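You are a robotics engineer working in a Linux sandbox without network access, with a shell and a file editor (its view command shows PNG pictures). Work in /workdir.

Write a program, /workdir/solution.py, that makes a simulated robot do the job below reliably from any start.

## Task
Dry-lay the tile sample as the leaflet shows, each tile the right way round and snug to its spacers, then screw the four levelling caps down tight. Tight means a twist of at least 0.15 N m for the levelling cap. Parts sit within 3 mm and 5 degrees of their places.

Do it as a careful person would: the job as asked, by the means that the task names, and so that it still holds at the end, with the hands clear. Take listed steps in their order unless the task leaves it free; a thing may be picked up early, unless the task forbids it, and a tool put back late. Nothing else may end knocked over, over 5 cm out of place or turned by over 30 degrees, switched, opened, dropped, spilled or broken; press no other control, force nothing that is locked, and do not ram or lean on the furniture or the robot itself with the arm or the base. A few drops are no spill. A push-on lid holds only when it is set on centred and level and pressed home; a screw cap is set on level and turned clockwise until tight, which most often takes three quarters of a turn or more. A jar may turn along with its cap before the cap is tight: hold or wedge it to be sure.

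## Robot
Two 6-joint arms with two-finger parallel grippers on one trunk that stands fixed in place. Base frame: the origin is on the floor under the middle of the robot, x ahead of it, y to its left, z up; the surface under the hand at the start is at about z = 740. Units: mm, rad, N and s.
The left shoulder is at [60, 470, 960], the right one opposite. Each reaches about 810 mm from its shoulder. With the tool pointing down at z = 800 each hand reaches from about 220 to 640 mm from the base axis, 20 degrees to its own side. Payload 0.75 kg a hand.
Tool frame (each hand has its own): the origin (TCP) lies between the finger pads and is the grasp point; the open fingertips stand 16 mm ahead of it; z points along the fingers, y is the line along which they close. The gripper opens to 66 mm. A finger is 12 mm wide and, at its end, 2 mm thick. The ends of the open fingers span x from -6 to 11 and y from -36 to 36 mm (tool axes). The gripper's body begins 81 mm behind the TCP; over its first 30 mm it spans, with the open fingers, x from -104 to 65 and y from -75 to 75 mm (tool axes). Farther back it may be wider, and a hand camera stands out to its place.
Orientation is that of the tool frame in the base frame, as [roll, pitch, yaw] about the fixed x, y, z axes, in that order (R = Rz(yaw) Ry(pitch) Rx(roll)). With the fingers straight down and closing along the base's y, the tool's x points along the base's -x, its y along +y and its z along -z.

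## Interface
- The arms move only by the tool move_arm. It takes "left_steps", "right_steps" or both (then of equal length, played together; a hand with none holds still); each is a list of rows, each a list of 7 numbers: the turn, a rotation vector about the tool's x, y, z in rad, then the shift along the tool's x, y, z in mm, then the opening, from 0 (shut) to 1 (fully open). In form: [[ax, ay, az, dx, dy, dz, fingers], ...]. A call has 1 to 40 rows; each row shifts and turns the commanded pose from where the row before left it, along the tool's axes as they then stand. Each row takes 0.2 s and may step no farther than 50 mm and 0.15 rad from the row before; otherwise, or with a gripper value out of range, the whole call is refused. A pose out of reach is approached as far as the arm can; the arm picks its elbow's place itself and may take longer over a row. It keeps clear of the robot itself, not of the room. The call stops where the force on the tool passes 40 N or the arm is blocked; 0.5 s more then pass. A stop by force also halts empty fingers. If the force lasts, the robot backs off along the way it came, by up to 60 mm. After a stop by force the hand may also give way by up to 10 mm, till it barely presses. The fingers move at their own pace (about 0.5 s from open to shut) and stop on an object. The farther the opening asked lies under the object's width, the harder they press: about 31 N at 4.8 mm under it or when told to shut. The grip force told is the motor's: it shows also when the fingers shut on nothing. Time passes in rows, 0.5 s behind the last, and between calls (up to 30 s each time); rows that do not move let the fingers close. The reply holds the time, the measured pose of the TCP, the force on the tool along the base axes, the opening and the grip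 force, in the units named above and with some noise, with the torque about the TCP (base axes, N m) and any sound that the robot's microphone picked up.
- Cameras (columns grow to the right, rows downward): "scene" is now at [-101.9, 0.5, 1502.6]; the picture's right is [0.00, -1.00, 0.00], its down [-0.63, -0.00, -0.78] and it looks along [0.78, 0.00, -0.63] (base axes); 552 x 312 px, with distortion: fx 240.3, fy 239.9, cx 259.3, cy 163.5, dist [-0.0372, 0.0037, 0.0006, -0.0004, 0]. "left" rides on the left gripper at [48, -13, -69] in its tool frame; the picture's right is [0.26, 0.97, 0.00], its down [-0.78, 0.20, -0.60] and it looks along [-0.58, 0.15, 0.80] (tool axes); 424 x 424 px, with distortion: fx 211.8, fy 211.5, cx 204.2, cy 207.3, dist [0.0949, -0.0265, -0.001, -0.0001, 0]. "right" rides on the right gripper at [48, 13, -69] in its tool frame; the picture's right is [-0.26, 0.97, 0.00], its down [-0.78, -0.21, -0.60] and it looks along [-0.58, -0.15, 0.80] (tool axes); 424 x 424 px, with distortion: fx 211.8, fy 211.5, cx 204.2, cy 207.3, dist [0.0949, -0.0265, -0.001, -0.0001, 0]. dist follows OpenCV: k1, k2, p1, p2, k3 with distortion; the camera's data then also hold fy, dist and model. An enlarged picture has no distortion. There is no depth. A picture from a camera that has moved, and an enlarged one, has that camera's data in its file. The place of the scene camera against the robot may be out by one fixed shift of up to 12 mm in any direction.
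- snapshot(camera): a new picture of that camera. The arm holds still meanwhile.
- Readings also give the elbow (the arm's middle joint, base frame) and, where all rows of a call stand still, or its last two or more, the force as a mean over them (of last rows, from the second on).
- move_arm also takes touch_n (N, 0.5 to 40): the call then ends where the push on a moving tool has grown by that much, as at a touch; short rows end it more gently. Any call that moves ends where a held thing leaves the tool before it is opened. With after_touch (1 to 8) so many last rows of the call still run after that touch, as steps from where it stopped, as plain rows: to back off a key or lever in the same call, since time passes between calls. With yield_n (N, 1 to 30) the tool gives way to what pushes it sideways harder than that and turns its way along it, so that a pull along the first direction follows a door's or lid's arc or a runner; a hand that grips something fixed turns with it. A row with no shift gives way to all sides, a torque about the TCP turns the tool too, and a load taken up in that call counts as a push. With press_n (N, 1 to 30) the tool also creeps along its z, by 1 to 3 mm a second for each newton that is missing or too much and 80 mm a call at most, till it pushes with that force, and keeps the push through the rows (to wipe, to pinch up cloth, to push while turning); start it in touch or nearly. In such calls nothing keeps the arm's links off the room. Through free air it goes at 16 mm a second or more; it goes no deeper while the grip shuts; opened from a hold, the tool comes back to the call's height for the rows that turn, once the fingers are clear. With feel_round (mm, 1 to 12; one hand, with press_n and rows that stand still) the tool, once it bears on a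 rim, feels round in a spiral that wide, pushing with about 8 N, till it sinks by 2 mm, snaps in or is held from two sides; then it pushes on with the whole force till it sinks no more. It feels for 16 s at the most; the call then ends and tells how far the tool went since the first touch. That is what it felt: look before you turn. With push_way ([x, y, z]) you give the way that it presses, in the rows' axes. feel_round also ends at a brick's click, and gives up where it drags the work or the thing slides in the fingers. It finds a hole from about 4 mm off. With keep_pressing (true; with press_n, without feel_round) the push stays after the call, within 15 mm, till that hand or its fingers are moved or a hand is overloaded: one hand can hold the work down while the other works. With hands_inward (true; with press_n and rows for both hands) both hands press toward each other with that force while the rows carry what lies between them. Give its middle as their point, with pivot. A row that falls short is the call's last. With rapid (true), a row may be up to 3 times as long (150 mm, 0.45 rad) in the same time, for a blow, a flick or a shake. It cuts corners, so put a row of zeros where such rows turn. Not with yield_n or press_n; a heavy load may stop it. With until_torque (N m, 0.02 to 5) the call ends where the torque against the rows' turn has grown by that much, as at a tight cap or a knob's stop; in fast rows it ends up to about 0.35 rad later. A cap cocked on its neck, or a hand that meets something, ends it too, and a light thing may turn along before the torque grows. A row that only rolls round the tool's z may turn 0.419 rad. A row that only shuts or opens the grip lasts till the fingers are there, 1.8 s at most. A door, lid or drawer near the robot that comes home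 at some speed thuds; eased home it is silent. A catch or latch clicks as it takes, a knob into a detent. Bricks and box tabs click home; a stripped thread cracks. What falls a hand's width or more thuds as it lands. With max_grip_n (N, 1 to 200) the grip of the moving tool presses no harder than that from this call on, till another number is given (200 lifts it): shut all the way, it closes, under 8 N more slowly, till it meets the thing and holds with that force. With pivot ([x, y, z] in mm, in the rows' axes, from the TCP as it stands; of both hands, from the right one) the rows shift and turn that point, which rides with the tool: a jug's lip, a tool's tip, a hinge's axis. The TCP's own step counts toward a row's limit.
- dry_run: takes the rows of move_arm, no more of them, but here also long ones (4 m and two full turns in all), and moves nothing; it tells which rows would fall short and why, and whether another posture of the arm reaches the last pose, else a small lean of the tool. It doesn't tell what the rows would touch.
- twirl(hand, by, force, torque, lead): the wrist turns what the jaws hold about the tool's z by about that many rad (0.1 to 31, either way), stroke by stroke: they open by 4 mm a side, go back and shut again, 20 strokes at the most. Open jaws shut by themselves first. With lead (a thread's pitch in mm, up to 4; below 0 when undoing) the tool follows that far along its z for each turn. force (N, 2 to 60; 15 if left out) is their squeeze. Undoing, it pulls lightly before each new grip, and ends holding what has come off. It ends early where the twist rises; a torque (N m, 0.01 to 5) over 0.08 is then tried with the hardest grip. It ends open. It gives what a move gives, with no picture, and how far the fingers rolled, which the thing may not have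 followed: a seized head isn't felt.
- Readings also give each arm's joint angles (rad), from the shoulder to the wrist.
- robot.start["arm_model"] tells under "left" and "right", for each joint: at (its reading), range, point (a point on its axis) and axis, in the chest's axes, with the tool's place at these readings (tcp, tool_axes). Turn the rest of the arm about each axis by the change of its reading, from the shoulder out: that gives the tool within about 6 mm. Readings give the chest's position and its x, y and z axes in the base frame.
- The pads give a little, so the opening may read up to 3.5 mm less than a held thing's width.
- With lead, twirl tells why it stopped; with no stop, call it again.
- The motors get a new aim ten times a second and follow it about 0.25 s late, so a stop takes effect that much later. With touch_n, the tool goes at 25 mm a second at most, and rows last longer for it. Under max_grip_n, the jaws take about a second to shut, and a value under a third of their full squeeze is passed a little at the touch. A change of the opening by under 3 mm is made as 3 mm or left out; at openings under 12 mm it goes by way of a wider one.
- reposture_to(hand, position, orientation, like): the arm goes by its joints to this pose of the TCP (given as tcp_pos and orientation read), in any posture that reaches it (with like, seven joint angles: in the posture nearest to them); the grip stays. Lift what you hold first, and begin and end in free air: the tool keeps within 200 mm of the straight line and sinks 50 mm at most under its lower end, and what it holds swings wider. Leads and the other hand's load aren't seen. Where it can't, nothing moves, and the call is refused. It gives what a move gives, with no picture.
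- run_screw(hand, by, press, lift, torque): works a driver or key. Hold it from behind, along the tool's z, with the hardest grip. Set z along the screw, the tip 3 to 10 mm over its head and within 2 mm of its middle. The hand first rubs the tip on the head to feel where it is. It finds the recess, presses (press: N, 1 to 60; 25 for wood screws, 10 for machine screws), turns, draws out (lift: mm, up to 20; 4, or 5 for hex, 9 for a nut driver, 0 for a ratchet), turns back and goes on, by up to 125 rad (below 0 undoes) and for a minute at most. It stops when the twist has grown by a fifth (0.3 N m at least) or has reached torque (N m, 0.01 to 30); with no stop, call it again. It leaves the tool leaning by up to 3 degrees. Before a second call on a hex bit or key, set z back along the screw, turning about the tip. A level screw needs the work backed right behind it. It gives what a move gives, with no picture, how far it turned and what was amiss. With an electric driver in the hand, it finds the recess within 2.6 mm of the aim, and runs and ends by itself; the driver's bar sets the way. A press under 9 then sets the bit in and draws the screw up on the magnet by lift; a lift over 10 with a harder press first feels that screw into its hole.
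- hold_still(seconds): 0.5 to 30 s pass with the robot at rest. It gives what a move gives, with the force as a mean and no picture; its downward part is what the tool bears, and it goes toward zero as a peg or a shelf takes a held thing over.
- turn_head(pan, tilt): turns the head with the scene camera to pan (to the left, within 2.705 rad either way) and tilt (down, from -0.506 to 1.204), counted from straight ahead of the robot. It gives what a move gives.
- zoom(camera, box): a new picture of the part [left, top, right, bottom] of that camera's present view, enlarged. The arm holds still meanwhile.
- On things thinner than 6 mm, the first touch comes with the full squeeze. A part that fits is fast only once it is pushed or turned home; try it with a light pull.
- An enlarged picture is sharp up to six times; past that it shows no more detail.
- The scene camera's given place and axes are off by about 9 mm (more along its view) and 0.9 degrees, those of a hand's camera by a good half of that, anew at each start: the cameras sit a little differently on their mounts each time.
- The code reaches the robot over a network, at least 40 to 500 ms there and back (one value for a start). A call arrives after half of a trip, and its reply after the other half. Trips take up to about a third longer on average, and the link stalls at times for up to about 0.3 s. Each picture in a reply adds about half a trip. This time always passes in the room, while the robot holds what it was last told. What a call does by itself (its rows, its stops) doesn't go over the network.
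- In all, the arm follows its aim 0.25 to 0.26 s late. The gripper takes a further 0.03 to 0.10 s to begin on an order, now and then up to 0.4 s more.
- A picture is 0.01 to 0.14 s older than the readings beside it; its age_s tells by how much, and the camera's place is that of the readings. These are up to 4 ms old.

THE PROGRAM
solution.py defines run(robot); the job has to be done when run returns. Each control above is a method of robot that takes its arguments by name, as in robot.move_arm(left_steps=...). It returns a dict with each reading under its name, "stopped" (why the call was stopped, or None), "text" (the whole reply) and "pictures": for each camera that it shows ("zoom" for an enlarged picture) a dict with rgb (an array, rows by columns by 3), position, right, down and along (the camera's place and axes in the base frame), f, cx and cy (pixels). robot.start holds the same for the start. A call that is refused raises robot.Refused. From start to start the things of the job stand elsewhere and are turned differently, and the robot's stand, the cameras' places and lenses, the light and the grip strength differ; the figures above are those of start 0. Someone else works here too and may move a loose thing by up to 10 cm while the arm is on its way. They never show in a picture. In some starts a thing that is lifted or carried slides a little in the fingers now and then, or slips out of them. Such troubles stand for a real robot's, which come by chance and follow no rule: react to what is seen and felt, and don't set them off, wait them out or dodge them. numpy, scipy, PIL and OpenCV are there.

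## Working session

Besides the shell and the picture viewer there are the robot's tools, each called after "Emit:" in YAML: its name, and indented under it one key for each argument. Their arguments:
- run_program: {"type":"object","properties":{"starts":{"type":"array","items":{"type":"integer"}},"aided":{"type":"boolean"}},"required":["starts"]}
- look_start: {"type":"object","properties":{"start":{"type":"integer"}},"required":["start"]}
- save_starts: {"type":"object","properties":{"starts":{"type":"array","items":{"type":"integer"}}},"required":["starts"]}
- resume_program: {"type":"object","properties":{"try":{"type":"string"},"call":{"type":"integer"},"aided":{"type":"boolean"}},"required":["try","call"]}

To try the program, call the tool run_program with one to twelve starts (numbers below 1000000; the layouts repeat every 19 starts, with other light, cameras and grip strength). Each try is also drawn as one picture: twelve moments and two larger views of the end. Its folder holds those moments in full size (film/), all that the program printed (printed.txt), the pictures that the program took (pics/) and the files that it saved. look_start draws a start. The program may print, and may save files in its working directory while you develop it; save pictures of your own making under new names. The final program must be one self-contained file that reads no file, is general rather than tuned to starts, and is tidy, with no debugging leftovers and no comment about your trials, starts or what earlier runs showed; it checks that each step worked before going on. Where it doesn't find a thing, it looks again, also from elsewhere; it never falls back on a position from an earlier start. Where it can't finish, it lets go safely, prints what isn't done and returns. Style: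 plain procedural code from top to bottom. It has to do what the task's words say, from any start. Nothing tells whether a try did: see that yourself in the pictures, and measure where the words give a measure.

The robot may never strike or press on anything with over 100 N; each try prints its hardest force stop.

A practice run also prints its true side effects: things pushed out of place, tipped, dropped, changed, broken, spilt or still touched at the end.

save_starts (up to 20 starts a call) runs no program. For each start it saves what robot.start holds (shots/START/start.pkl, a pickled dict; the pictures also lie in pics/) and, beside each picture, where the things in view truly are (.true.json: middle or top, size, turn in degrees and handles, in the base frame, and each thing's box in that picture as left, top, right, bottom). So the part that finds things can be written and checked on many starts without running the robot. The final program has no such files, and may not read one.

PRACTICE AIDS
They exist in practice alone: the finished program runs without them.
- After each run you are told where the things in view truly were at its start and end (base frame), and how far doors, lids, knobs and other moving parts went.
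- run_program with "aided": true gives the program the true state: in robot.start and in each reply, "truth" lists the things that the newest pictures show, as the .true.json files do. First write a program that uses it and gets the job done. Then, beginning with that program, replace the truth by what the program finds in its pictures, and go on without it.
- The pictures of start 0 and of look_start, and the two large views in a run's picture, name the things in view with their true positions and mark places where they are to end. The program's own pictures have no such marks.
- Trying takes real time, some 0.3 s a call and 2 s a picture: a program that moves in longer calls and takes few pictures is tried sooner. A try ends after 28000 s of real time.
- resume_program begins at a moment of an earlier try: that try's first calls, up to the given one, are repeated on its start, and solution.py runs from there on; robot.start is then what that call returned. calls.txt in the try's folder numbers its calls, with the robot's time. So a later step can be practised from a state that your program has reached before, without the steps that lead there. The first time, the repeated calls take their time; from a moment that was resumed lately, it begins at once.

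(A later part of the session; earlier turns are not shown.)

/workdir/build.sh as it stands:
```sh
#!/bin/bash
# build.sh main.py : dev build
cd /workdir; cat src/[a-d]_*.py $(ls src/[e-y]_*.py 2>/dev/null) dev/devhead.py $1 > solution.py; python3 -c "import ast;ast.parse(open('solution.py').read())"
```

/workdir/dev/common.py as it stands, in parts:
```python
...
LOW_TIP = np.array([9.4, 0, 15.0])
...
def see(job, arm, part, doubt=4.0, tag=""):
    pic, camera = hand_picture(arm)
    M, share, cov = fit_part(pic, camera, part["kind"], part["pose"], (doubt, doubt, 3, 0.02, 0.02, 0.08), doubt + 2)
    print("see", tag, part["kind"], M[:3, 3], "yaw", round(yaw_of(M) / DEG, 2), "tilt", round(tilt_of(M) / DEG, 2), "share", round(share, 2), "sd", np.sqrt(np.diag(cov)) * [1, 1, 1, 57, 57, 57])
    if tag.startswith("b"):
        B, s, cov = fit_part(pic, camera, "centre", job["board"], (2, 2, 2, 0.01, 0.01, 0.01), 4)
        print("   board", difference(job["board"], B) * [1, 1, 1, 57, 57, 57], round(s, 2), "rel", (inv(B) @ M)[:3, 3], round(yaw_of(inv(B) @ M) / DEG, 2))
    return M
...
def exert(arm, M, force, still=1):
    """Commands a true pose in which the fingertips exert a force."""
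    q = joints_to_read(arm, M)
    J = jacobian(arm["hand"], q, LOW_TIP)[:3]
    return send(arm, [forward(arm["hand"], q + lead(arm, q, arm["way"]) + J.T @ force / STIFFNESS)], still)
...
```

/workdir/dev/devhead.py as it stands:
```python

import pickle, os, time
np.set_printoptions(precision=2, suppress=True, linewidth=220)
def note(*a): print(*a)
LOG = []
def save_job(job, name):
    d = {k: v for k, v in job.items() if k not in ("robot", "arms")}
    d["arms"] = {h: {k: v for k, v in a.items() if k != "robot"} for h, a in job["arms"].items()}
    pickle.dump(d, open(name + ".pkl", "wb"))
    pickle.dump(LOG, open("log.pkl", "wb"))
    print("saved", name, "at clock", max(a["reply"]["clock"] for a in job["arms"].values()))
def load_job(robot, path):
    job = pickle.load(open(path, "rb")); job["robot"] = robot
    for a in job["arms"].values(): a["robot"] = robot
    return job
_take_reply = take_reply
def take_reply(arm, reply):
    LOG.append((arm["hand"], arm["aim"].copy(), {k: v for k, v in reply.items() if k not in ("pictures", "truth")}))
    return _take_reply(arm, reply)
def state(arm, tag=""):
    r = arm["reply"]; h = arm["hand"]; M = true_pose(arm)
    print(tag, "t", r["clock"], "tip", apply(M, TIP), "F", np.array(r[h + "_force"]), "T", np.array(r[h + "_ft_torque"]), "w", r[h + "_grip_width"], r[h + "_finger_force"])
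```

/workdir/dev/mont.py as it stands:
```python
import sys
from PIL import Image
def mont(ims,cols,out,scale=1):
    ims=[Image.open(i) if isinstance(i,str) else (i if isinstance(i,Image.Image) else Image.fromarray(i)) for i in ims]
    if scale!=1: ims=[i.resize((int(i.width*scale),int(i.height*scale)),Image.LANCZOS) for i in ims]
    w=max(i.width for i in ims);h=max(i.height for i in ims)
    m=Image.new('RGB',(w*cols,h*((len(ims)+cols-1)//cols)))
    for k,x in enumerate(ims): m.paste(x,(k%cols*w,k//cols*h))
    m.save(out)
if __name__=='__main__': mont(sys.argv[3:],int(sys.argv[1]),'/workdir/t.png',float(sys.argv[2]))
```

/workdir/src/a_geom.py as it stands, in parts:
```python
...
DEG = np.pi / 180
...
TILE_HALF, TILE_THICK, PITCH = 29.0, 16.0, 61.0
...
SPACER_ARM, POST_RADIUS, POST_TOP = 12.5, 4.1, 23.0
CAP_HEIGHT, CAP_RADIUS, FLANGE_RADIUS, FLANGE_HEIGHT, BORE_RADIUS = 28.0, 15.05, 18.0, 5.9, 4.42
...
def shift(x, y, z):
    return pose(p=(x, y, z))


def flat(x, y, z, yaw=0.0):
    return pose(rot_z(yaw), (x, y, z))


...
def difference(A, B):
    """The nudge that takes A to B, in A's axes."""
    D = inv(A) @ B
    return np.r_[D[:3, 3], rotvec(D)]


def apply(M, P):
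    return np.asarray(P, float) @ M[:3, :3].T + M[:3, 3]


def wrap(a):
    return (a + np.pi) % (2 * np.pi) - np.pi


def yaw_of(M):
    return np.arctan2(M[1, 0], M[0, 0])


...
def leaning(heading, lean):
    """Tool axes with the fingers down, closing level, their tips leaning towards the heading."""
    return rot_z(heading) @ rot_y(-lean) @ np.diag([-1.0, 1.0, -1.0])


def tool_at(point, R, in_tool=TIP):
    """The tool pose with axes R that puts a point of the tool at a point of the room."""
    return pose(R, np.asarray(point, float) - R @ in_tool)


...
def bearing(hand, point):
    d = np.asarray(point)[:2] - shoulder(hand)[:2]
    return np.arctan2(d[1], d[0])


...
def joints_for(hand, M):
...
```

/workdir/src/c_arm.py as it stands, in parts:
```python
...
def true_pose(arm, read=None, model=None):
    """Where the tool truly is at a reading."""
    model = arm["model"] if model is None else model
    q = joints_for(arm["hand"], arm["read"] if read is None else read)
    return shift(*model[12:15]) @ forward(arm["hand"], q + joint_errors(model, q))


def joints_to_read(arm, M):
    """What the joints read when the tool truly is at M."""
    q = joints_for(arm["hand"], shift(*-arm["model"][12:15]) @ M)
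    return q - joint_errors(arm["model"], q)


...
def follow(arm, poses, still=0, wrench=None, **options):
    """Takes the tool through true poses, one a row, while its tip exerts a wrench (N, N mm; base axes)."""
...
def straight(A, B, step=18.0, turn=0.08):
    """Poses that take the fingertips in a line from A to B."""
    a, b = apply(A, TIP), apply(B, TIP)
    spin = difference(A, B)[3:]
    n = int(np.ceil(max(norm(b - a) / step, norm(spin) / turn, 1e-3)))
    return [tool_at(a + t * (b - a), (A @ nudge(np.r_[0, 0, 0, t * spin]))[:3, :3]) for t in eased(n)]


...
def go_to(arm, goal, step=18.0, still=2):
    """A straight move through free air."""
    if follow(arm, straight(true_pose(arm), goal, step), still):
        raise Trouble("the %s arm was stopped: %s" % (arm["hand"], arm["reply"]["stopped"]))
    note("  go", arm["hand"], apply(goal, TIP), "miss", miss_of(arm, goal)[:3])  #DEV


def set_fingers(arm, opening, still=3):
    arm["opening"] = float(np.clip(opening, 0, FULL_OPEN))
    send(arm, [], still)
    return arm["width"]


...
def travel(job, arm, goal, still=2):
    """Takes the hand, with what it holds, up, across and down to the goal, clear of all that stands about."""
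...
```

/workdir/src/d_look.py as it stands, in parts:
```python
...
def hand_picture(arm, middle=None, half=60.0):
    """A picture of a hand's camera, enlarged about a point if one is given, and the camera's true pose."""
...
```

```bash
cd /workdir; d=$(ls -d runs/* | tail -1); cut -c1-150 $d/printed.txt | head -12;  python3 dev/mont.py 4 0.9 $(ls $d/pics/*.png | tail -7)
```

```text
  travel left [615.29 197.93 791.37] miss [0.25 0.39 0.37] rows 16
cap  [614.98 199.63 767.98] axis [ 0.46 -0.19] share 0.59 sd [0.13 0.06 0.15 0.17 0.22 0.  ]
  go left [617.16 198.56 751.36] miss [ 0.38  1.06 -0.43]
  settled 1 [ 0.07  0.85 -0.22] [0.13 0.1  0.  ]
cap down [614.79 199.79 768.08] axis [ 0.49 -0.24] share 0.66 sd [0.08 0.05 0.07 0.17 0.16 0.  ]
shut t 171.9 tip [617.39 198.84 751.69] F [-6.2  3.3  2.1] T [0.01 0.1  0.01] w 28.4 30.9
cap shut [614.13 199.92 768.22] axis [ 0.73 -0.43] share 0.63 sd [0.1  0.07 0.08 0.2  0.21 0.  ]
  go left [617.16 198.56 801.36] miss [1.27 1.18 1.88]
lifted t 174.6 tip [615.89 197.38 799.48] F [-0.2 -1.3 -5.5] T [-0.05 -0.11  0.06] w 28.4 31.7
cap lifted [612.86 198.55 816.36] axis [ 1.36 -0.06] share 0.63 sd [0.11 0.07 0.08 0.2  0.24 0.  ]
slip [ 0.07 -0.03  0.34  0.03  0.08  0.  ] in tool [ 1.2  -0.41 -1.89]
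  travel left [502.73  40.15 810.2 ] miss [ 0.68  1.47 -0.71] rows 11
```

View /workdir/t.png

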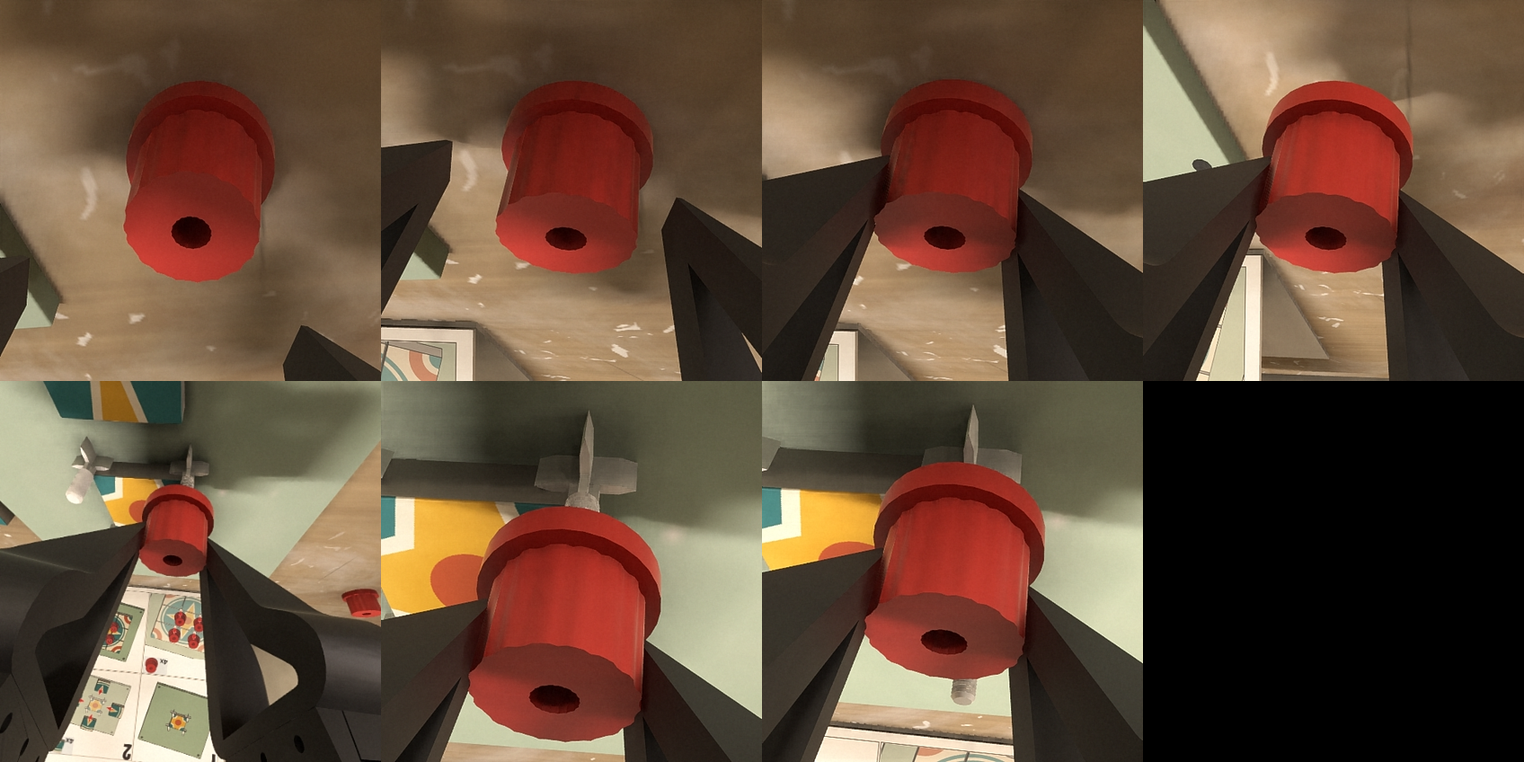

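```bash
cd /workdir; tail -2 runs/016_start0/calls.txt; cat >> dev/common.py <<'EOF'
def cap_truth(arm):
    T = arm["reply"].get("truth") or []
    T = T["things"] if isinstance(T, dict) else T
    c = [t for t in T if "cap" in t["name"] and t["centre"][2] > 770]
    return [(t["centre"], t["yaw"], t.get("tilt")) for t in c]
def sounds(arm):
    return [l for l in arm["reply"]["text"].split("\n") if not l.split(":")[0] in arm["reply"] and not l.startswith(("left joints", "right joints", "truth"))][:3]
EOF
cat dev/common.py > dev/m8.py; cat >> dev/m8.py <<'EOF'
def run(robot):
    job = load_job(robot, "/workdir/runs/016_start0/on.pkl")
    arm = job["arms"]["left"]; part = arm["held"]
    post = apply(job["board"], (-PITCH / 2, PITCH / 2, POST_TOP))
    mouth = apply(part["in_tool"], (0, 0, -CAP_HEIGHT))
    y0 = yaw_of(true_pose(arm) @ part["in_tool"])
    def over(dz, a):
        return flat(post[0], post[1] + 0.3, post[2] + CAP_HEIGHT + dz, y0 + a * DEG) @ inv(part["in_tool"])
    def tell(tag):
        r = arm["reply"]; C = true_pose(arm) @ part["in_tool"]
        print(tag, apply(true_pose(arm), mouth) - post, round(wrap(yaw_of(C) - y0) / DEG, 1), r["left_force"], r["left_ft_torque"], r["left_grip_width"], cap_truth(arm), sounds(arm))
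    for dz in (-17, -20, -24, -28):
        follow(arm, [over(dz, 0)], 2, wrench=np.zeros(6)); tell(dz)
    for stroke in range(5):
        z = (apply(true_pose(arm), mouth) - post)[2]
        down = np.array([0, 0, -3.0, 0, 0, 0])
        for a0 in (0, -20, -40):
            follow(arm, [over(z, a) for a in np.arange(a0 - 4, a0 - 21, -4)], 1, wrench=down); tell("turn")
        z = (apply(true_pose(arm), mouth) - post)[2]
        follow(arm, [over(z, -60)], 0, wrench=np.zeros(6))
        set_fingers(arm, 44, 2); tell("open")
        follow(arm, [over(z, a) for a in np.arange(-54, 1, 6)], 2); tell("back")
        set_fingers(arm, 0, 1); tell("shut")
    hand_picture(arm, post, 40)
    save_job(job, "on")
EOF
./build.sh dev/m8.py
```

```text
88 191.4 s move_arm
89 191.7 s zoom
```

Emit:
resume_program:
  try: "016_start0"
  call: 89
  aided: true

```text
start 0: the program ran to its end; ended at 265 s after 40 calls; force stops 0; side effects: ts cap1 is still touched; picture: runs/017_start0/film.png
truly, at the start (base frame, mm): edge tile middle [435.0, 218.0, 748.0], turned 168.0 degrees; corner tile middle [401.0, 310.0, 748.0], turned 108.0 degrees; edge tile middle [408.0, -304.0, 748.0], turned 94.0 degrees; corner tile middle [421.0, -198.0, 748.0], turned 124.0 degrees; edge tile middle [672.0, 394.0, 748.0], turned -53.0 degrees; corner tile middle [533.0, 260.0, 748.0], turned -163.0 degrees; edge tile middle [546.0, -146.0, 748.0], turned 166.0 degrees; corner tile middle [488.0, -306.0, 748.0], turned 93.0 degrees; levelling cap middle [700.0, 286.0, 754.0], turned -130.0 degrees; levelling cap middle [625.0, 209.0, 754.0], turned 114.0 degrees; levelling cap middle [558.0, -285.0, 754.0], turned 114.0 degrees; levelling cap middle [657.0, -233.0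, 754.0], turned -34.0 degrees
truly, at the end (base frame, mm): edge tile middle [454.0, 18.0, 760.0], turned 90.0 degrees; corner tile middle [401.0, 310.0, 748.0], turned 108.0 degrees; edge tile middle [408.0, -304.0, 748.0], turned 94.0 degrees; corner tile middle [421.0, -198.0, 748.0], turned 124.0 degrees; edge tile middle [672.0, 394.0, 748.0], turned -53.0 degrees; corner tile middle [533.0, 260.0, 748.0], turned -163.0 degrees; edge tile middle [546.0, -146.0, 748.0], turned 166.0 degrees; corner tile middle [488.0, -306.0, 748.0], turned 93.0 degrees; levelling cap middle [510.0, 50.0, 789.0], turned 180.0 degrees; levelling cap middle [558.0, -285.0, 754.0], turned 114.0 degrees; levelling cap middle [657.0, -233.0, 754.0], turned -34.0 degrees; leaflet middle [823.0, -85.0, 873.0], turned -93.0 degrees
1.0], 23.0, 0)] []
turn [  0.28  -1.4  -11.22] -59.5 [-7.9, 4.8, 3.1] [-0.28, -0.17, 0.13] 28.1 [([510.0, 50.0, 790.0], 3.0, 0)] []
open [ -1.56   0.78 -11.97] -60.1 [5.1, -6.2, -3.5] [0.0, -0.07, 0.05] 44.0 [([510.0, 50.0, 790.0], 2.0, 0)] []
back [-0.32 -0.38 -9.11] -0.1 [-9.2, 10.7, 2.1] [-0.05, -0.1, -0.01] 44.0 [([510.0, 50.0, 790.0], 2.0, 0)] []
shut [ 0.45  0.51 -9.38] 0.3 [-6.4, 7.8, 4.2] [0.04, 0.02, -0.07] 28.1 [([510.0, 50.0, 790.0], 2.0, 0)] []
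turn [ 0.15  0.67 -9.25] -19.8 [12.3, -13.2, -3.0] [0.21, 0.0, 0.07] 28.1 [([510.0, 50.0, 790.0], -18.0, 0)] []
turn [ 0.    1.   -9.28] -39.9 [-8.9, 7.0, 3.8] [-0.11, -0.19, 0.08] 28.1 [([510.0, 50.0, 790.0], -38.0, 0)] []
turn [-0.22  0.86 -9.54] -60.2 [-11.3, 8.1, 5.6] [0.16, -0.2, 0.08] 28.1 [([510.0, 50.0, 790.0], -59.0, 0)] []
open [-0.21  0.82 -9.43] -60.2 [6.4, -4.9, -3.3] [0.08, -0.02, -0.07] 44.1 [([510.0, 50.0, 790.0], -58.0, 0)] []
back [ 1.62  0.43 -7.89] -0.1 [-9.2, 11.4, 1.5] [-0.06, 0.01, -0.08] 44.1 [([510.0, 50.0, 790.0], -58.0, 0)] []
shut [ 1.67  0.2  -7.47] 0.2 [-3.7, 4.8, 3.0] [0.11, -0.03, -0.03] 28.1 [([510.0, 50.0, 790.0], -58.0, 0)] []
turn [ 1.37 -0.17 -7.45] -19.7 [11.9, -12.5, -2.2] [0.12, -0.06, 0.07] 28.1 [([510.0, 50.0, 790.0], -78.0, 0)] []
turn [ 0.99 -0.32 -7.51] -39.9 [-7.4, 5.8, 3.4] [0.03, -0.2, 0.06] 28.1 [([510.0, 50.0, 790.0], -98.0, 0)] []
turn [ 0.21 -0.5  -7.57] -60.0 [-9.5, 6.4, 4.0] [-0.08, -0.18, 0.1] 28.1 [([510.0, 50.0, 789.0], -118.0, 0)] []
open [-0.48 -0.05 -7.61] -60.1 [-10.0, 8.6, 0.5] [-0.13, -0.09, -0.02] 44.0 [([510.0, 50.0, 789.0], -118.0, 0)] []
back [ 0.11 -1.12 -5.92] 0.0 [-5.9, 6.2, 1.8] [0.0, 0.08, -0.04] 44.0 [([510.0, 50.0, 789.0], -118.0, 0)] []
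shut [ 0.8   0.5  -5.99] 0.2 [-4.5, 5.7, 3.0] [0.11, -0.03, 0.05] 28.1 [([510.0, 50.0, 789.0], -119.0, 0)] []
turn [ 0.41  0.65 -5.97] -19.7 [13.8, -14.2, -2.8] [0.2, 0.02, 0.09] 28.1 [([510.0, 50.0, 789.0], -139.0, 0)] []
turn [ 0.18  0.53 -6.14] -40.0 [-7.1, 4.3, 2.6] [0.06, -0.23, 0.08] 28.1 [([510.0, 50.0, 789.0], -159.0, 0)] []
turn [-0.36  0.26 -6.2 ] -59.8 [-9.5, 6.2, 2.2] [-0.04, -0.16, 0.08] 28.1 [([510.0, 50.0, 789.0], -179.0, 0)] []
open [-0.64  0.2  -5.79] -60.1 [-10.6, 7.3, 1.2] [0.03, -0.1, 0.02] 44.0 [([510.0, 50.0, 789.0], -180.0, 0)] []
back [ 0.44 -0.55 -4.14] -0.1 [-9.7, 11.1, 1.7] [-0.1, -0.03, -0.07] 44.0 [([510.0, 50.0, 789.0], -180.0, 0)] []
shut [ 0.93  0.51 -4.07] 0.1 [-9.0, 10.6, 3.0] [-0.06, -0.08, -0.11] 28.1 [([510.0, 50.0, 789.0], 180.0, 0)] []
saved on at clock 264.2
```

```bash
cd /workdir; d=$(ls -d runs/* | tail -1); cut -c1-200 $d/printed.txt | head -16
```

```text
-17 [ -0.03   0.75 -13.67] 0.1 [-5.8, 6.1, 5.6] [0.01, 0.34, 0.06] 28.3 [([510.0, 50.0, 791.0], 124.0, 0)] []
-20 [  0.15   0.83 -13.75] -0.1 [0.6, -1.7, 11.7] [0.06, 0.41, -0.01] 28.3 [([510.0, 50.0, 791.0], 124.0, 0)] []
-24 [  0.29   0.62 -13.76] -0.0 [-6.7, 6.0, 11.5] [0.2, 0.46, 0.01] 28.3 [([510.0, 50.0, 791.0], 124.0, 0)] []
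-28 [  0.42   0.66 -13.9 ] 0.1 [-9.6, 8.9, 15.0] [0.29, 0.46, 0.06] 28.2 [([510.0, 50.0, 791.0], 124.0, 0)] []
turn [ -0.24   0.89 -14.09] -20.0 [8.6, -9.3, -3.0] [-0.03, -0.23, 0.06] 28.2 [([510.0, 50.0, 791.0], 103.0, 0)] []
turn [ -0.31   0.99 -14.19] -40.2 [-10.2, 7.0, 3.7] [-0.08, -0.27, 0.13] 28.2 [([510.0, 50.0, 791.0], 83.0, 0)] []
turn [ -0.37   1.24 -14.27] -60.3 [-11.5, 8.3, 4.7] [0.09, -0.41, 0.07] 28.2 [([510.0, 50.0, 791.0], 63.0, 0)] []
open [  0.77   0.48 -14.13] -59.9 [-5.2, 4.6, 1.3] [0.09, 0.05, -0.07] 44.1 [([510.0, 50.0, 791.0], 63.0, 0)] []
back [  2.59   0.38 -10.92] -0.0 [-5.5, 7.0, 2.0] [0.08, 0.09, -0.02] 44.1 [([510.0, 50.0, 791.0], 63.0, 0)] []
shut [  2.56   0.18 -10.93] 0.1 [-7.9, 9.4, 1.4] [-0.13, -0.05, -0.08] 28.1 [([510.0, 50.0, 791.0], 63.0, 0)] []
turn [  1.87  -0.14 -11.25] -19.7 [15.2, -16.3, -5.0] [0.24, 0.03, 0.06] 28.1 [([510.0, 50.0, 791.0], 43.0, 0)] []
turn [  1.29  -0.96 -11.35] -39.7 [-3.0, 1.9, 2.4] [-0.09, -0.24, 0.07] 28.1 [([510.0, 50.0, 791.0], 23.0, 0)] []
turn [  0.28  -1.4  -11.22] -59.5 [-7.9, 4.8, 3.1] [-0.28, -0.17, 0.13] 28.1 [([510.0, 50.0, 790.0], 3.0, 0)] []
open [ -1.56   0.78 -11.97] -60.1 [5.1, -6.2, -3.5] [0.0, -0.07, 0.05] 44.0 [([510.0, 50.0, 790.0], 2.0, 0)] []
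back [-0.32 -0.38 -9.11] -0.1 [-9.2, 10.7, 2.1] [-0.05, -0.1, -0.01] 44.0 [([510.0, 50.0, 790.0], 2.0, 0)] []
shut [ 0.45  0.51 -9.38] 0.3 [-6.4, 7.8, 4.2] [0.04, 0.02, -0.07] 28.1 [([510.0, 50.0, 790.0], 2.0, 0)] []
```

```bash
cd /workdir; tail -1 runs/017_start0/calls.txt; cat dev/common.py > dev/m8.py; cat >> dev/m8.py <<'EOF'
def run(robot):
    job = load_job(robot, "/workdir/runs/017_start0/on.pkl")
    arm = job["arms"]["left"]; part = arm["held"]
    post = apply(job["board"], (-PITCH / 2, PITCH / 2, POST_TOP))
    mouth = apply(part["in_tool"], (0, 0, -CAP_HEIGHT))
    y0 = yaw_of(true_pose(arm) @ part["in_tool"])
    def over(dz, a):
        return flat(post[0], post[1] + 0.3, post[2] + CAP_HEIGHT + dz, y0 + a * DEG) @ inv(part["in_tool"])
    def tell(tag):
        r = arm["reply"]; C = true_pose(arm) @ part["in_tool"]
        print(tag, apply(true_pose(arm), mouth) - post, round(wrap(yaw_of(C) - y0) / DEG, 1), r["left_ft_torque"], r["left_grip_width"], cap_truth(arm), sounds(arm))
    z = -16.0
    set_fingers(arm, 44, 1)
    last = None
    for stroke in range(16):
        z = max(-23, z - 2.5 * 90 / 360)
        follow(arm, [over(z, a) for a in np.arange(-67.5 if stroke else 0, 16, 7.5)], 1)
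        set_fingers(arm, 0, 1); tell("shut")
        before = cap_truth(arm)[0][1]
        if cap_truth(arm)[0][0][2] > 782.5:
            follow(arm, [over(z, a) for a in np.arange(7.5, -76, -7.5)], 1, wrench=np.zeros(6)); tell("turn")
        else:
            for a in np.arange(7.5, -76, -7.5):
                follow(arm, [over(z, a)], 1, wrench=np.zeros(6)); tell("turn %d" % a)
        turned = wrap((before - cap_truth(arm)[0][1]) * DEG) / DEG
        set_fingers(arm, 44, 1)
        if stroke == 9: save_job(job, "near")
        if turned < 30: break
    hand_picture(arm, post, 40)
    save_job(job, "on")
EOF
./build.sh dev/m8.py
```

```text
129 264.6 s zoom
```

Emit:
resume_program:
  try: "017_start0"
  call: 129
  aided: true

```text
start 0: the program ran to its end; ended at 373 s after 53 calls; force stops 0; side effects: none; picture: runs/018_start0/film.png
truly, at the start (base frame, mm): edge tile middle [435.0, 218.0, 748.0], turned 168.0 degrees; corner tile middle [401.0, 310.0, 748.0], turned 108.0 degrees; edge tile middle [408.0, -304.0, 748.0], turned 94.0 degrees; corner tile middle [421.0, -198.0, 748.0], turned 124.0 degrees; edge tile middle [672.0, 394.0, 748.0], turned -53.0 degrees; corner tile middle [533.0, 260.0, 748.0], turned -163.0 degrees; edge tile middle [546.0, -146.0, 748.0], turned 166.0 degrees; corner tile middle [488.0, -306.0, 748.0], turned 93.0 degrees; levelling cap middle [700.0, 286.0, 754.0], turned -130.0 degrees; levelling cap middle [625.0, 209.0, 754.0], turned 114.0 degrees; levelling cap middle [558.0, -285.0, 754.0], turned 114.0 degrees; levelling cap middle [657.0, -233.0, 754.0], turned -34.0 degrees
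truly, at the end (base frame, mm): edge tile middle [454.0, 18.0, 760.0], turned 90.0 degrees; corner tile middle [401.0, 310.0, 748.0], turned 108.0 degrees; edge tile middle [408.0, -304.0, 748.0], turned 94.0 degrees; corner tile middle [421.0, -198.0, 748.0], turned 124.0 degrees; corner tile middle [533.0, 260.0, 748.0], turned -163.0 degrees; edge tile middle [546.0, -146.0, 748.0], turned 166.0 degrees; corner tile middle [488.0, -306.0, 748.0], turned 93.0 degrees; levelling cap middle [700.0, 286.0, 754.0], turned -130.0 degrees; levelling cap middle [510.0, 50.0, 782.0], turned 124.0 degrees; levelling cap middle [558.0, -285.0, 754.0], turned 114.0 degrees; levelling cap middle [657.0, -233.0, 754.0], turned -34.0 degrees; leaflet middle [823.0, -85.0, 873.0], turned -93.0 degrees
t [  0.85   0.53 -16.31] 15.5 [-0.32, -0.17, -0.13] 28.8 [([510.0, 50.0, 787.0], -91.0, 0)] []
turn [ -0.18   0.29 -16.91] -75.2 [0.09, -0.32, 0.07] 28.8 [([510.0, 50.0, 786.0], 178.0, 0)] []
shut [  1.76   0.7  -18.63] 15.5 [-0.36, 0.1, -0.07] 28.8 [([510.0, 50.0, 786.0], 178.0, 0)] []
turn [ -0.09  -0.51 -19.09] -74.4 [0.06, -0.19, 0.07] 28.8 [([510.0, 50.0, 785.0], 88.0, 0)] []
shut [ -0.53   0.54 -19.42] 15.4 [-0.25, -0.09, 0.08] 28.8 [([510.0, 50.0, 785.0], 87.0, 0)] []
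turn [ -0.21   1.94 -20.58] -74.9 [0.05, -0.41, 0.07] 28.8 [([510.0, 50.0, 784.0], -4.0, 0)] []
shut [  0.59   0.52 -19.83] 15.2 [-0.12, -0.08, 0.07] 28.7 [([510.0, 50.0, 784.0], -4.0, 0)] []
turn [ -0.18   0.58 -20.05] -75.2 [-0.08, -0.36, 0.09] 28.7 [([510.0, 50.0, 784.0], -95.0, 0)] []
shut [ -0.23   0.69 -20.04] 15.4 [-0.24, 0.17, -0.11] 28.7 [([510.0, 50.0, 784.0], -94.0, 0)] []
turn [ -0.21   1.02 -20.53] -74.8 [0.09, -0.25, 0.08] 28.7 [([510.0, 50.0, 783.0], 175.0, 0)] []
shut [  0.39   0.83 -20.53] 15.2 [0.13, 0.27, 0.02] 28.4 [([510.0, 50.0, 783.0], 172.0, 0)] []
turn [ -0.47  -4.51 -20.32] -74.6 [-0.08, -0.13, 0.29] 27.9 [([510.0, 50.0, 782.0], 124.0, 0)] []
shut [ -0.3    0.43 -21.45] 15.0 [0.09, -0.07, -0.03] 28.8 [([510.0, 50.0, 782.0], 124.0, 0)] []
turn 7 [  0.68   0.42 -21.56] 8.0 [0.13, -0.07, 0.28] 28.3 [([510.0, 50.0, 782.0], 124.0, 0)] []
turn 0 [  0.03   0.56 -21.34] 1.0 [0.3, 0.02, 0.69] 28.2 [([510.0, 50.0, 782.0], 124.0, 0)] []
turn -7 [ -0.33   0.72 -21.43] -6.5 [0.11, 0.0, 0.54] 28.8 [([510.0, 50.0, 782.0], 124.0, 0)] []
turn -15 [ -0.37   0.84 -21.55] -14.6 [0.22, 0.04, 0.3] 28.8 [([510.0, 50.0, 782.0], 124.0, 0)] []
turn -22 [ -0.2    0.18 -21.49] -22.1 [0.16, -0.09, 0.26] 28.3 [([510.0, 50.0, 782.0], 124.0, 0)] []
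turn -30 [  0.55   0.12 -21.22] -29.1 [0.22, 0.08, 0.5] 28.1 [([510.0, 50.0, 782.0], 124.0, 0)] []
turn -37 [  1.37  -1.26 -21.36] -36.4 [0.03, -0.3, 0.67] 28.5 [([510.0, 50.0, 782.0], 124.0, 0)] []
turn -45 [  2.06  -3.24 -20.72] -44.3 [-0.07, -0.27, 0.36] 28.1 [([510.0, 50.0, 782.0], 124.0, 0)] []
turn -52 [  2.32  -5.28 -20.88] -51.5 [-0.13, -0.37, 0.59] 27.6 [([510.0, 50.0, 782.0], 124.0, 0)] []
turn -60 [  2.06  -7.43 -20.57] -59.7 [-0.18, -0.4, 0.32] 26.9 [([510.0, 50.0, 782.0], 124.0, 0)] []
turn -67 [  1.18  -9.59 -20.47] -67.5 [-0.18, -0.21, 0.1] 25.5 [([510.0, 50.0, 782.0], 124.0, 0)] []
turn -75 [ -0.16 -11.04 -19.57] -74.7 [-0.28, -0.32, 0.34] 24.8 [([510.0, 50.0, 782.0], 124.0, 0)] []
saved near at clock 372.2
saved on at clock 372.2
```

```bash
cd /workdir; d=$(ls -d runs/* | tail -1); cut -c1-200 $d/printed.txt | head -50
```

```text
shut [  0.34   0.57 -14.1 ] 15.2 [-0.27, -0.19, -0.02] 28.9 [([510.0, 50.0, 789.0], -180.0, 0)] []
turn [  0.05   0.83 -14.63] -74.8 [0.18, -0.2, 0.13] 28.9 [([510.0, 50.0, 788.0], 90.0, 0)] []
shut [  0.54   0.59 -16.62] 15.2 [0.05, -0.18, -0.1] 28.9 [([510.0, 50.0, 788.0], 90.0, 0)] []
turn [ -0.14   0.6  -17.12] -75.0 [0.12, -0.41, 0.09] 28.9 [([510.0, 50.0, 787.0], 0.0, 0)] []
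shut [  0.17   0.58 -16.74] 15.1 [-0.24, -0.16, -0.15] 28.8 [([510.0, 50.0, 787.0], -1.0, 0)] []
turn [ -0.14   1.03 -17.53] -75.0 [0.02, -0.45, 0.09] 28.8 [([510.0, 50.0, 787.0], -91.0, 0)] []
shut [  0.85   0.53 -16.31] 15.5 [-0.32, -0.17, -0.13] 28.8 [([510.0, 50.0, 787.0], -91.0, 0)] []
turn [ -0.18   0.29 -16.91] -75.2 [0.09, -0.32, 0.07] 28.8 [([510.0, 50.0, 786.0], 178.0, 0)] []
shut [  1.76   0.7  -18.63] 15.5 [-0.36, 0.1, -0.07] 28.8 [([510.0, 50.0, 786.0], 178.0, 0)] []
turn [ -0.09  -0.51 -19.09] -74.4 [0.06, -0.19, 0.07] 28.8 [([510.0, 50.0, 785.0], 88.0, 0)] []
shut [ -0.53   0.54 -19.42] 15.4 [-0.25, -0.09, 0.08] 28.8 [([510.0, 50.0, 785.0], 87.0, 0)] []
turn [ -0.21   1.94 -20.58] -74.9 [0.05, -0.41, 0.07] 28.8 [([510.0, 50.0, 784.0], -4.0, 0)] []
shut [  0.59   0.52 -19.83] 15.2 [-0.12, -0.08, 0.07] 28.7 [([510.0, 50.0, 784.0], -4.0, 0)] []
turn [ -0.18   0.58 -20.05] -75.2 [-0.08, -0.36, 0.09] 28.7 [([510.0, 50.0, 784.0], -95.0, 0)] []
shut [ -0.23   0.69 -20.04] 15.4 [-0.24, 0.17, -0.11] 28.7 [([510.0, 50.0, 784.0], -94.0, 0)] []
turn [ -0.21   1.02 -20.53] -74.8 [0.09, -0.25, 0.08] 28.7 [([510.0, 50.0, 783.0], 175.0, 0)] []
shut [  0.39   0.83 -20.53] 15.2 [0.13, 0.27, 0.02] 28.4 [([510.0, 50.0, 783.0], 172.0, 0)] []
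turn [ -0.47  -4.51 -20.32] -74.6 [-0.08, -0.13, 0.29] 27.9 [([510.0, 50.0, 782.0], 124.0, 0)] []
shut [ -0.3    0.43 -21.45] 15.0 [0.09, -0.07, -0.03] 28.8 [([510.0, 50.0, 782.0], 124.0, 0)] []
turn 7 [  0.68   0.42 -21.56] 8.0 [0.13, -0.07, 0.28] 28.3 [([510.0, 50.0, 782.0], 124.0, 0)] []
turn 0 [  0.03   0.56 -21.34] 1.0 [0.3, 0.02, 0.69] 28.2 [([510.0, 50.0, 782.0], 124.0, 0)] []
turn -7 [ -0.33   0.72 -21.43] -6.5 [0.11, 0.0, 0.54] 28.8 [([510.0, 50.0, 782.0], 124.0, 0)] []
turn -15 [ -0.37   0.84 -21.55] -14.6 [0.22, 0.04, 0.3] 28.8 [([510.0, 50.0, 782.0], 124.0, 0)] []
turn -22 [ -0.2    0.18 -21.49] -22.1 [0.16, -0.09, 0.26] 28.3 [([510.0, 50.0, 782.0], 124.0, 0)] []
turn -30 [  0.55   0.12 -21.22] -29.1 [0.22, 0.08, 0.5] 28.1 [([510.0, 50.0, 782.0], 124.0, 0)] []
turn -37 [  1.37  -1.26 -21.36] -36.4 [0.03, -0.3, 0.67] 28.5 [([510.0, 50.0, 782.0], 124.0, 0)] []
turn -45 [  2.06  -3.24 -20.72] -44.3 [-0.07, -0.27, 0.36] 28.1 [([510.0, 50.0, 782.0], 124.0, 0)] []
turn -52 [  2.32  -5.28 -20.88] -51.5 [-0.13, -0.37, 0.59] 27.6 [([510.0, 50.0, 782.0], 124.0, 0)] []
turn -60 [  2.06  -7.43 -20.57] -59.7 [-0.18, -0.4, 0.32] 26.9 [([510.0, 50.0, 782.0], 124.0, 0)] []
turn -67 [  1.18  -9.59 -20.47] -67.5 [-0.18, -0.21, 0.1] 25.5 [([510.0, 50.0, 782.0], 124.0, 0)] []
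turn -75 [ -0.16 -11.04 -19.57] -74.7 [-0.28, -0.32, 0.34] 24.8 [([510.0, 50.0, 782.0], 124.0, 0)] []
saved near at clock 372.2
saved on at clock 372.2
```

```bash
cd /workdir; cat dev/common.py > dev/m9.py; cat >> dev/m9.py <<'EOF'
def run(robot):
    job = load_job(robot, "/workdir/runs/010_start0/down.pkl")
    arm = job["arms"]["left"]
    part = min(job["parts"], key=lambda p: norm(p["pose"][:2, 3] - (445, 8)))
    for lean, opening, N, turn in ((35, 50, 15, -20), (35, 50, 15, 20), (20, 36, 15, -20), (35, 50, 8, 20)):
        print("CASE", lean, opening, N, turn)
        R = leaning(bearing("left", part["pose"][:3, 3]) - turn / 2 * DEG, lean * DEG)
        D = tool_at(part["pose"][:3, 3], R, LOW_TIP)
        arm["opening"] = opening
        travel(job, arm, shift(0, 0, 10) @ D, still=3)
        M = see(job, arm, part, tag="over")
        part["pose"] = M = flat(*M[:3, 3], yaw_of(M))
        D = tool_at(M[:3, 3], R, LOW_TIP)
        follow(arm, straight(true_pose(arm), D, 3), still=1, wrench=np.zeros(6))
        D = true_pose(arm)
        exert(arm, D, np.array([0, 0, -N]), 1); state(arm, "press")
        M = see(job, arm, part, tag="pressed"); M = flat(*M[:3, 3], yaw_of(M))
        grip = inv(M) @ true_pose(arm)
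        for a in np.arange(1, 6) * turn / 5:
            T = M @ flat(0, 0, 0, a * DEG) @ grip
            dq = joints_to_read(arm, T) - joints_for("left", arm["read"])
            arm["way"] = np.where(abs(dq) > 0.1 * DEG, np.sign(dq), arm["way"])
            exert(arm, T, np.array([0, 0, -N]), 1)
            now = true_pose(arm) @ inv(grip)
            part["pose"] = now if a == turn / 5 else now @ rel
            S = see(job, arm, part); S = flat(*S[:3, 3], yaw_of(S)); rel = inv(now) @ S
            print("   tool", difference(M, now) * [1, 1, 1, 57.3, 57.3, 57.3], "tile", (difference(M, S) * [1, 1, 1, 57.3, 57.3, 57.3])[[0, 1, 5]], arm["reply"]["left_ft_torque"])
        P = true_pose(arm); part["pose"] = S
        for k in (0.5, 0): exert(arm, P, np.r_[0, 0, -k * N], 0)
        go_to(arm, shift(0, 0, 12) @ P, 6)
EOF
./build.sh dev/m9.py
```

```text
(no output)
```

Emit:
resume_program:
  try: "010_start0"
  call: 68
  aided: true

```text
start 0: the program ran to its end; ended at 239 s after 72 calls; force stops 0; side effects: none; picture: runs/019_start0/film.png
truly, at the start (base frame, mm): edge tile middle [435.0, 218.0, 748.0], turned 168.0 degrees; corner tile middle [401.0, 310.0, 748.0], turned 108.0 degrees; edge tile middle [408.0, -304.0, 748.0], turned 94.0 degrees; corner tile middle [421.0, -198.0, 748.0], turned 124.0 degrees; edge tile middle [672.0, 394.0, 748.0], turned -53.0 degrees; corner tile middle [533.0, 260.0, 748.0], turned -163.0 degrees; edge tile middle [546.0, -146.0, 748.0], turned 166.0 degrees; corner tile middle [488.0, -306.0, 748.0], turned 93.0 degrees; levelling cap middle [700.0, 286.0, 754.0], turned -130.0 degrees; levelling cap middle [625.0, 209.0, 754.0], turned 114.0 degrees; levelling cap middle [558.0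, -285.0, 754.0], turned 114.0 degrees; levelling cap middle [657.0, -233.0, 754.0], turned -34.0 degrees
truly, at the end (base frame, mm): edge tile middle [445.0, 27.0, 760.0], turned 89.0 degrees; corner tile middle [401.0, 310.0, 748.0], turned 108.0 degrees; edge tile middle [408.0, -304.0, 748.0], turned 94.0 degrees; corner tile middle [421.0, -198.0, 748.0], turned 124.0 degrees; edge tile middle [672.0, 394.0, 748.0], turned -53.0 degrees; corner tile middle [533.0, 260.0, 748.0], turned -163.0 degrees; edge tile middle [546.0, -146.0, 748.0], turned 166.0 degrees; corner tile middle [488.0, -306.0, 748.0], turned 93.0 degrees; levelling cap middle [700.0, 286.0, 754.0], turned -130.0 degrees; levelling cap middle [625.0, 209.0, 754.0], turned 114.0 degrees; levelling cap middle [558.0, -285.0, 754.0], turned 114.0 degrees; levelling cap middle [657.0, -233.0, 754.0], turned -34.0 degrees; leaflet middle [823.0, -85.0, 873.0], turned -93.0 degrees
768.11] yaw 178.25 tilt 0.16 share 0.99 sd [0.38 0.29 0.58 0.46 0.6  0.35]
see  edge [435.17  17.46 768.25] yaw 178.11 tilt 0.1 share 1.0 sd [0.4  0.32 0.61 0.48 0.61 0.36]
   tool [ 1.31 -1.45  0.   -0.06 -0.43 -4.1 ] tile [ 0.79  0.03 -0.13] [0.05, -0.14, 0.02]
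see  edge [435.59  17.79 768.22] yaw 177.98 tilt 0.15 share 0.99 sd [0.38 0.36 0.63 0.51 0.64 0.36]
   tool [ 1.71 -2.31  0.12 -0.32 -0.82 -7.83] tile [ 0.38 -0.32 -0.27] [0.11, -0.28, 0.18]
see  edge [435.93  17.47 768.07] yaw 177.73 tilt 0.01 share 0.99 sd [0.37 0.4  0.65 0.53 0.65 0.37]
   tool [  1.55  -2.46   0.09  -0.44  -0.74 -11.53] tile [ 0.02 -0.01 -0.51] [0.11, -0.16, 0.31]
see  edge [436.04  17.21 768.07] yaw 177.45 tilt 0.18 share 1.0 sd [0.34 0.45 0.66 0.56 0.64 0.37]
   tool [  1.17  -2.76  -0.09  -0.3   -0.86 -15.9 ] tile [-0.09  0.25 -0.8 ] [0.26, -0.27, 0.25]
see  edge [436.37  16.86 767.85] yaw 177.28 tilt 0.09 share 1.01 sd [0.32 0.49 0.67 0.58 0.62 0.36]
   tool [  1.23  -3.04   0.03  -0.5   -0.82 -19.78] tile [-0.44  0.59 -0.97] [0.07, -0.24, 0.25]
  go left [436.83  13.54 782.2 ] miss [-0.7   0.01 -0.14]
CASE 35 50 8 20
  travel left [438.4   13.3  780.72] miss [ 0.83 -0.06 -0.5 ] rows 6
see over edge [436.57  16.38 767.85] yaw 176.97 tilt 0.1 share 1.0 sd [0.3  0.56 0.5  0.39 0.3  0.36]
press t 225.7 tip [439.8   12.21 771.32] F [-3.8  3.  10.9] T [-0.07  0.03 -0.01] w 49.9 0.2
see pressed edge [436.7   16.75 768.07] yaw 176.95 tilt 0.1 share 1.0 sd [0.34 0.62 0.48 0.38 0.32 0.39]
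see  edge [435.11  18.1  768.03] yaw 178.18 tilt 0.01 share 1.0 sd [0.36 0.63 0.49 0.37 0.34 0.4 ]
   tool [ 1.99 -1.18  0.12 -0.38 -0.23  3.79] tile [ 1.65 -1.27  1.24] [-0.04, 0.05, -0.04]
see  edge [434.53  18.97 767.9 ] yaw 178.63 tilt 0.03 share 1.0 sd [0.39 0.6  0.5  0.35 0.33 0.4 ]
   tool [ 2.6  -1.4   0.02 -0.57 -0.46  7.7 ] tile [ 2.28 -2.1   1.69] [0.02, 0.05, -0.09]
see  edge [434.44  19.23 768.2 ] yaw 178.75 tilt 0.09 share 1.0 sd [0.43 0.55 0.51 0.34 0.34 0.4 ]
   tool [ 2.08 -0.52  0.37 -0.33 -0.07 11.81] tile [ 2.39 -2.36  1.8 ] [-0.1, 0.1, -0.13]
see  edge [434.63  18.9  768.03] yaw 178.83 tilt 0.08 share 1.0 sd [0.43 0.47 0.47 0.32 0.32 0.39]
   tool [ 1.06  0.61 -0.04 -0.43 -0.29 15.75] tile [ 2.17 -2.04  1.88] [-0.13, -0.01, -0.12]
see  edge [434.43  19.41 768.29] yaw 179.29 tilt 0.18 share 1.0 sd [0.48 0.44 0.48 0.31 0.32 0.39]
   tool [ 0.79  1.1   0.18  0.    0.11 19.72] tile [ 2.41 -2.55  2.34] [-0.24, -0.06, -0.19]
  go left [440.29  12.46 783.51] miss [ 0.68  1.11 -0.79]
```

```bash
cd /workdir; d=$(ls -d runs/* | tail -1); grep -v "^see  " $d/printed.txt | cut -c1-150
```

```text
CASE 35 50 15 -20
  travel left [446.21   6.34 780.23] miss [-0.69 -1.2  -1.97] rows 16
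see over edge [442.96   9.85 768.14] yaw 179.87 tilt 0.07 share 1.0 sd [0.52 0.45 0.56 0.35 0.34 0.39]
press t 168.1 tip [446.29   8.32 771.67] F [ 3.9 -2.4 16.1] T [-0.43 -0.11 -0.12] w 49.9 0.0
see pressed edge [443.6   10.27 768.51] yaw 179.91 tilt 0.12 share 0.99 sd [0.63 0.53 0.56 0.31 0.34 0.43]
   tool [ 3.99 -3.73 -0.27 -0.78 -0.97 -3.64] tile [ 4.39 -3.95 -3.42] [-0.05, 0.07, 0.12]
   tool [ 3.56 -3.72 -0.19 -0.6  -1.17 -7.56] tile [ 4.34 -4.06 -4.01] [0.15, -0.1, 0.27]
   tool [  3.32  -2.72  -0.21  -0.49  -1.11 -11.92] tile [ 4.13 -3.46 -5.01] [-0.03, -0.27, 0.27]
   tool [  2.72  -2.41  -0.26  -0.49  -1.09 -16.13] tile [ 4.08 -3.48 -5.81] [-0.08, -0.33, 0.27]
   tool [  2.89  -2.36  -0.26  -0.52  -1.13 -20.26] tile [ 3.91 -3.4  -6.27] [-0.03, -0.38, 0.3]
  go left [442.61   9.83 783.35] miss [ 0.77 -0.44 -0.93]
CASE 35 50 15 20
  travel left [441.73  10.12 781.28] miss [ 0.77 -1.09  2.28] rows 5
see over edge [439.17  13.34 767.87] yaw 173.49 tilt 0.08 share 1.0 sd [0.35 0.55 0.5  0.38 0.3  0.38]
press t 187.1 tip [441.64  11.21 771.68] F [ 9.8 -9.4 16.3] T [-0.28  0.    0.05] w 49.8 0.1
see pressed edge [439.36  13.82 768.5 ] yaw 173.51 tilt 0.04 share 1.0 sd [0.42 0.65 0.51 0.36 0.31 0.42]
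   tool [ 4.11 -3.75 -0.06 -0.56 -0.59  3.61] tile [ 4.44 -3.89  3.11] [-0.06, 0.08, -0.04]
   tool [ 4.38 -3.93 -0.53 -1.18 -0.77  7.47] tile [ 4.06 -3.77  3.42] [-0.2, 0.16, -0.3]
   tool [ 3.51 -3.3  -0.23 -1.03 -0.61 11.9 ] tile [ 3.63 -3.33  3.93] [-0.13, 0.33, -0.25]
   tool [ 3.21 -2.64 -0.1  -0.81 -0.59 15.82] tile [ 3.66 -3.37  4.32] [-0.31, 0.1, -0.3]
   tool [ 3.41 -2.67 -0.28 -0.78 -0.47 20.08] tile [ 3.7  -3.28  4.6 ] [-0.49, 0.12, -0.24]
  go left [439.34  15.15 783.35] miss [ 0.29  1.22 -1.37]
CASE 20 36 15 -20
  travel left [439.65  14.46 780.08] miss [ 1.82 -2.91  4.07] rows 6
see over edge [435.58  16.83 767.92] yaw 178.19 tilt 0.03 share 1.0 sd [0.4  0.35 0.67 0.49 0.5  0.37]
press t 206.4 tip [440.19  11.57 770.27] F [ 1.4 -0.2 15.9] T [-0.08 -0.07 -0.11] w 36.1 0.0
see pressed edge [435.95  17.46 768.11] yaw 178.25 tilt 0.16 share 0.99 sd [0.38 0.29 0.58 0.46 0.6  0.35]
   tool [ 1.31 -1.45  0.   -0.06 -0.43 -4.1 ] tile [ 0.79  0.03 -0.13] [0.05, -0.14, 0.02]
   tool [ 1.71 -2.31  0.12 -0.32 -0.82 -7.83] tile [ 0.38 -0.32 -0.27] [0.11, -0.28, 0.18]
   tool [  1.55  -2.46   0.09  -0.44  -0.74 -11.53] tile [ 0.02 -0.01 -0.51] [0.11, -0.16, 0.31]
   tool [  1.17  -2.76  -0.09  -0.3   -0.86 -15.9 ] tile [-0.09  0.25 -0.8 ] [0.26, -0.27, 0.25]
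   tool [  1.23  -3.04   0.03  -0.5   -0.82 -19.78] tile [-0.44  0.59 -0.97] [0.07, -0.24, 0.25]
  go left [436.83  13.54 782.2 ] miss [-0.7   0.01 -0.14]
CASE 35 50 8 20
  travel left [438.4   13.3  780.72] miss [ 0.83 -0.06 -0.5 ] rows 6
see over edge [436.57  16.38 767.85] yaw 176.97 tilt 0.1 share 1.0 sd [0.3  0.56 0.5  0.39 0.3  0.36]
press t 225.7 tip [439.8   12.21 771.32] F [-3.8  3.  10.9] T [-0.07  0.03 -0.01] w 49.9 0.2
see pressed edge [436.7   16.75 768.07] yaw 176.95 tilt 0.1 share 1.0 sd [0.34 0.62 0.48 0.38 0.32 0.39]
   tool [ 1.99 -1.18  0.12 -0.38 -0.23  3.79] tile [ 1.65 -1.27  1.24] [-0.04, 0.05, -0.04]
   tool [ 2.6  -1.4   0.02 -0.57 -0.46  7.7 ] tile [ 2.28 -2.1   1.69] [0.02, 0.05, -0.09]
   tool [ 2.08 -0.52  0.37 -0.33 -0.07 11.81] tile [ 2.39 -2.36  1.8 ] [-0.1, 0.1, -0.13]
   tool [ 1.06  0.61 -0.04 -0.43 -0.29 15.75] tile [ 2.17 -2.04  1.88] [-0.13, -0.01, -0.12]
   tool [ 0.79  1.1   0.18  0.    0.11 19.72] tile [ 2.41 -2.55  2.34] [-0.24, -0.06, -0.19]
  go left [440.29  12.46 783.51] miss [ 0.68  1.11 -0.79]
```

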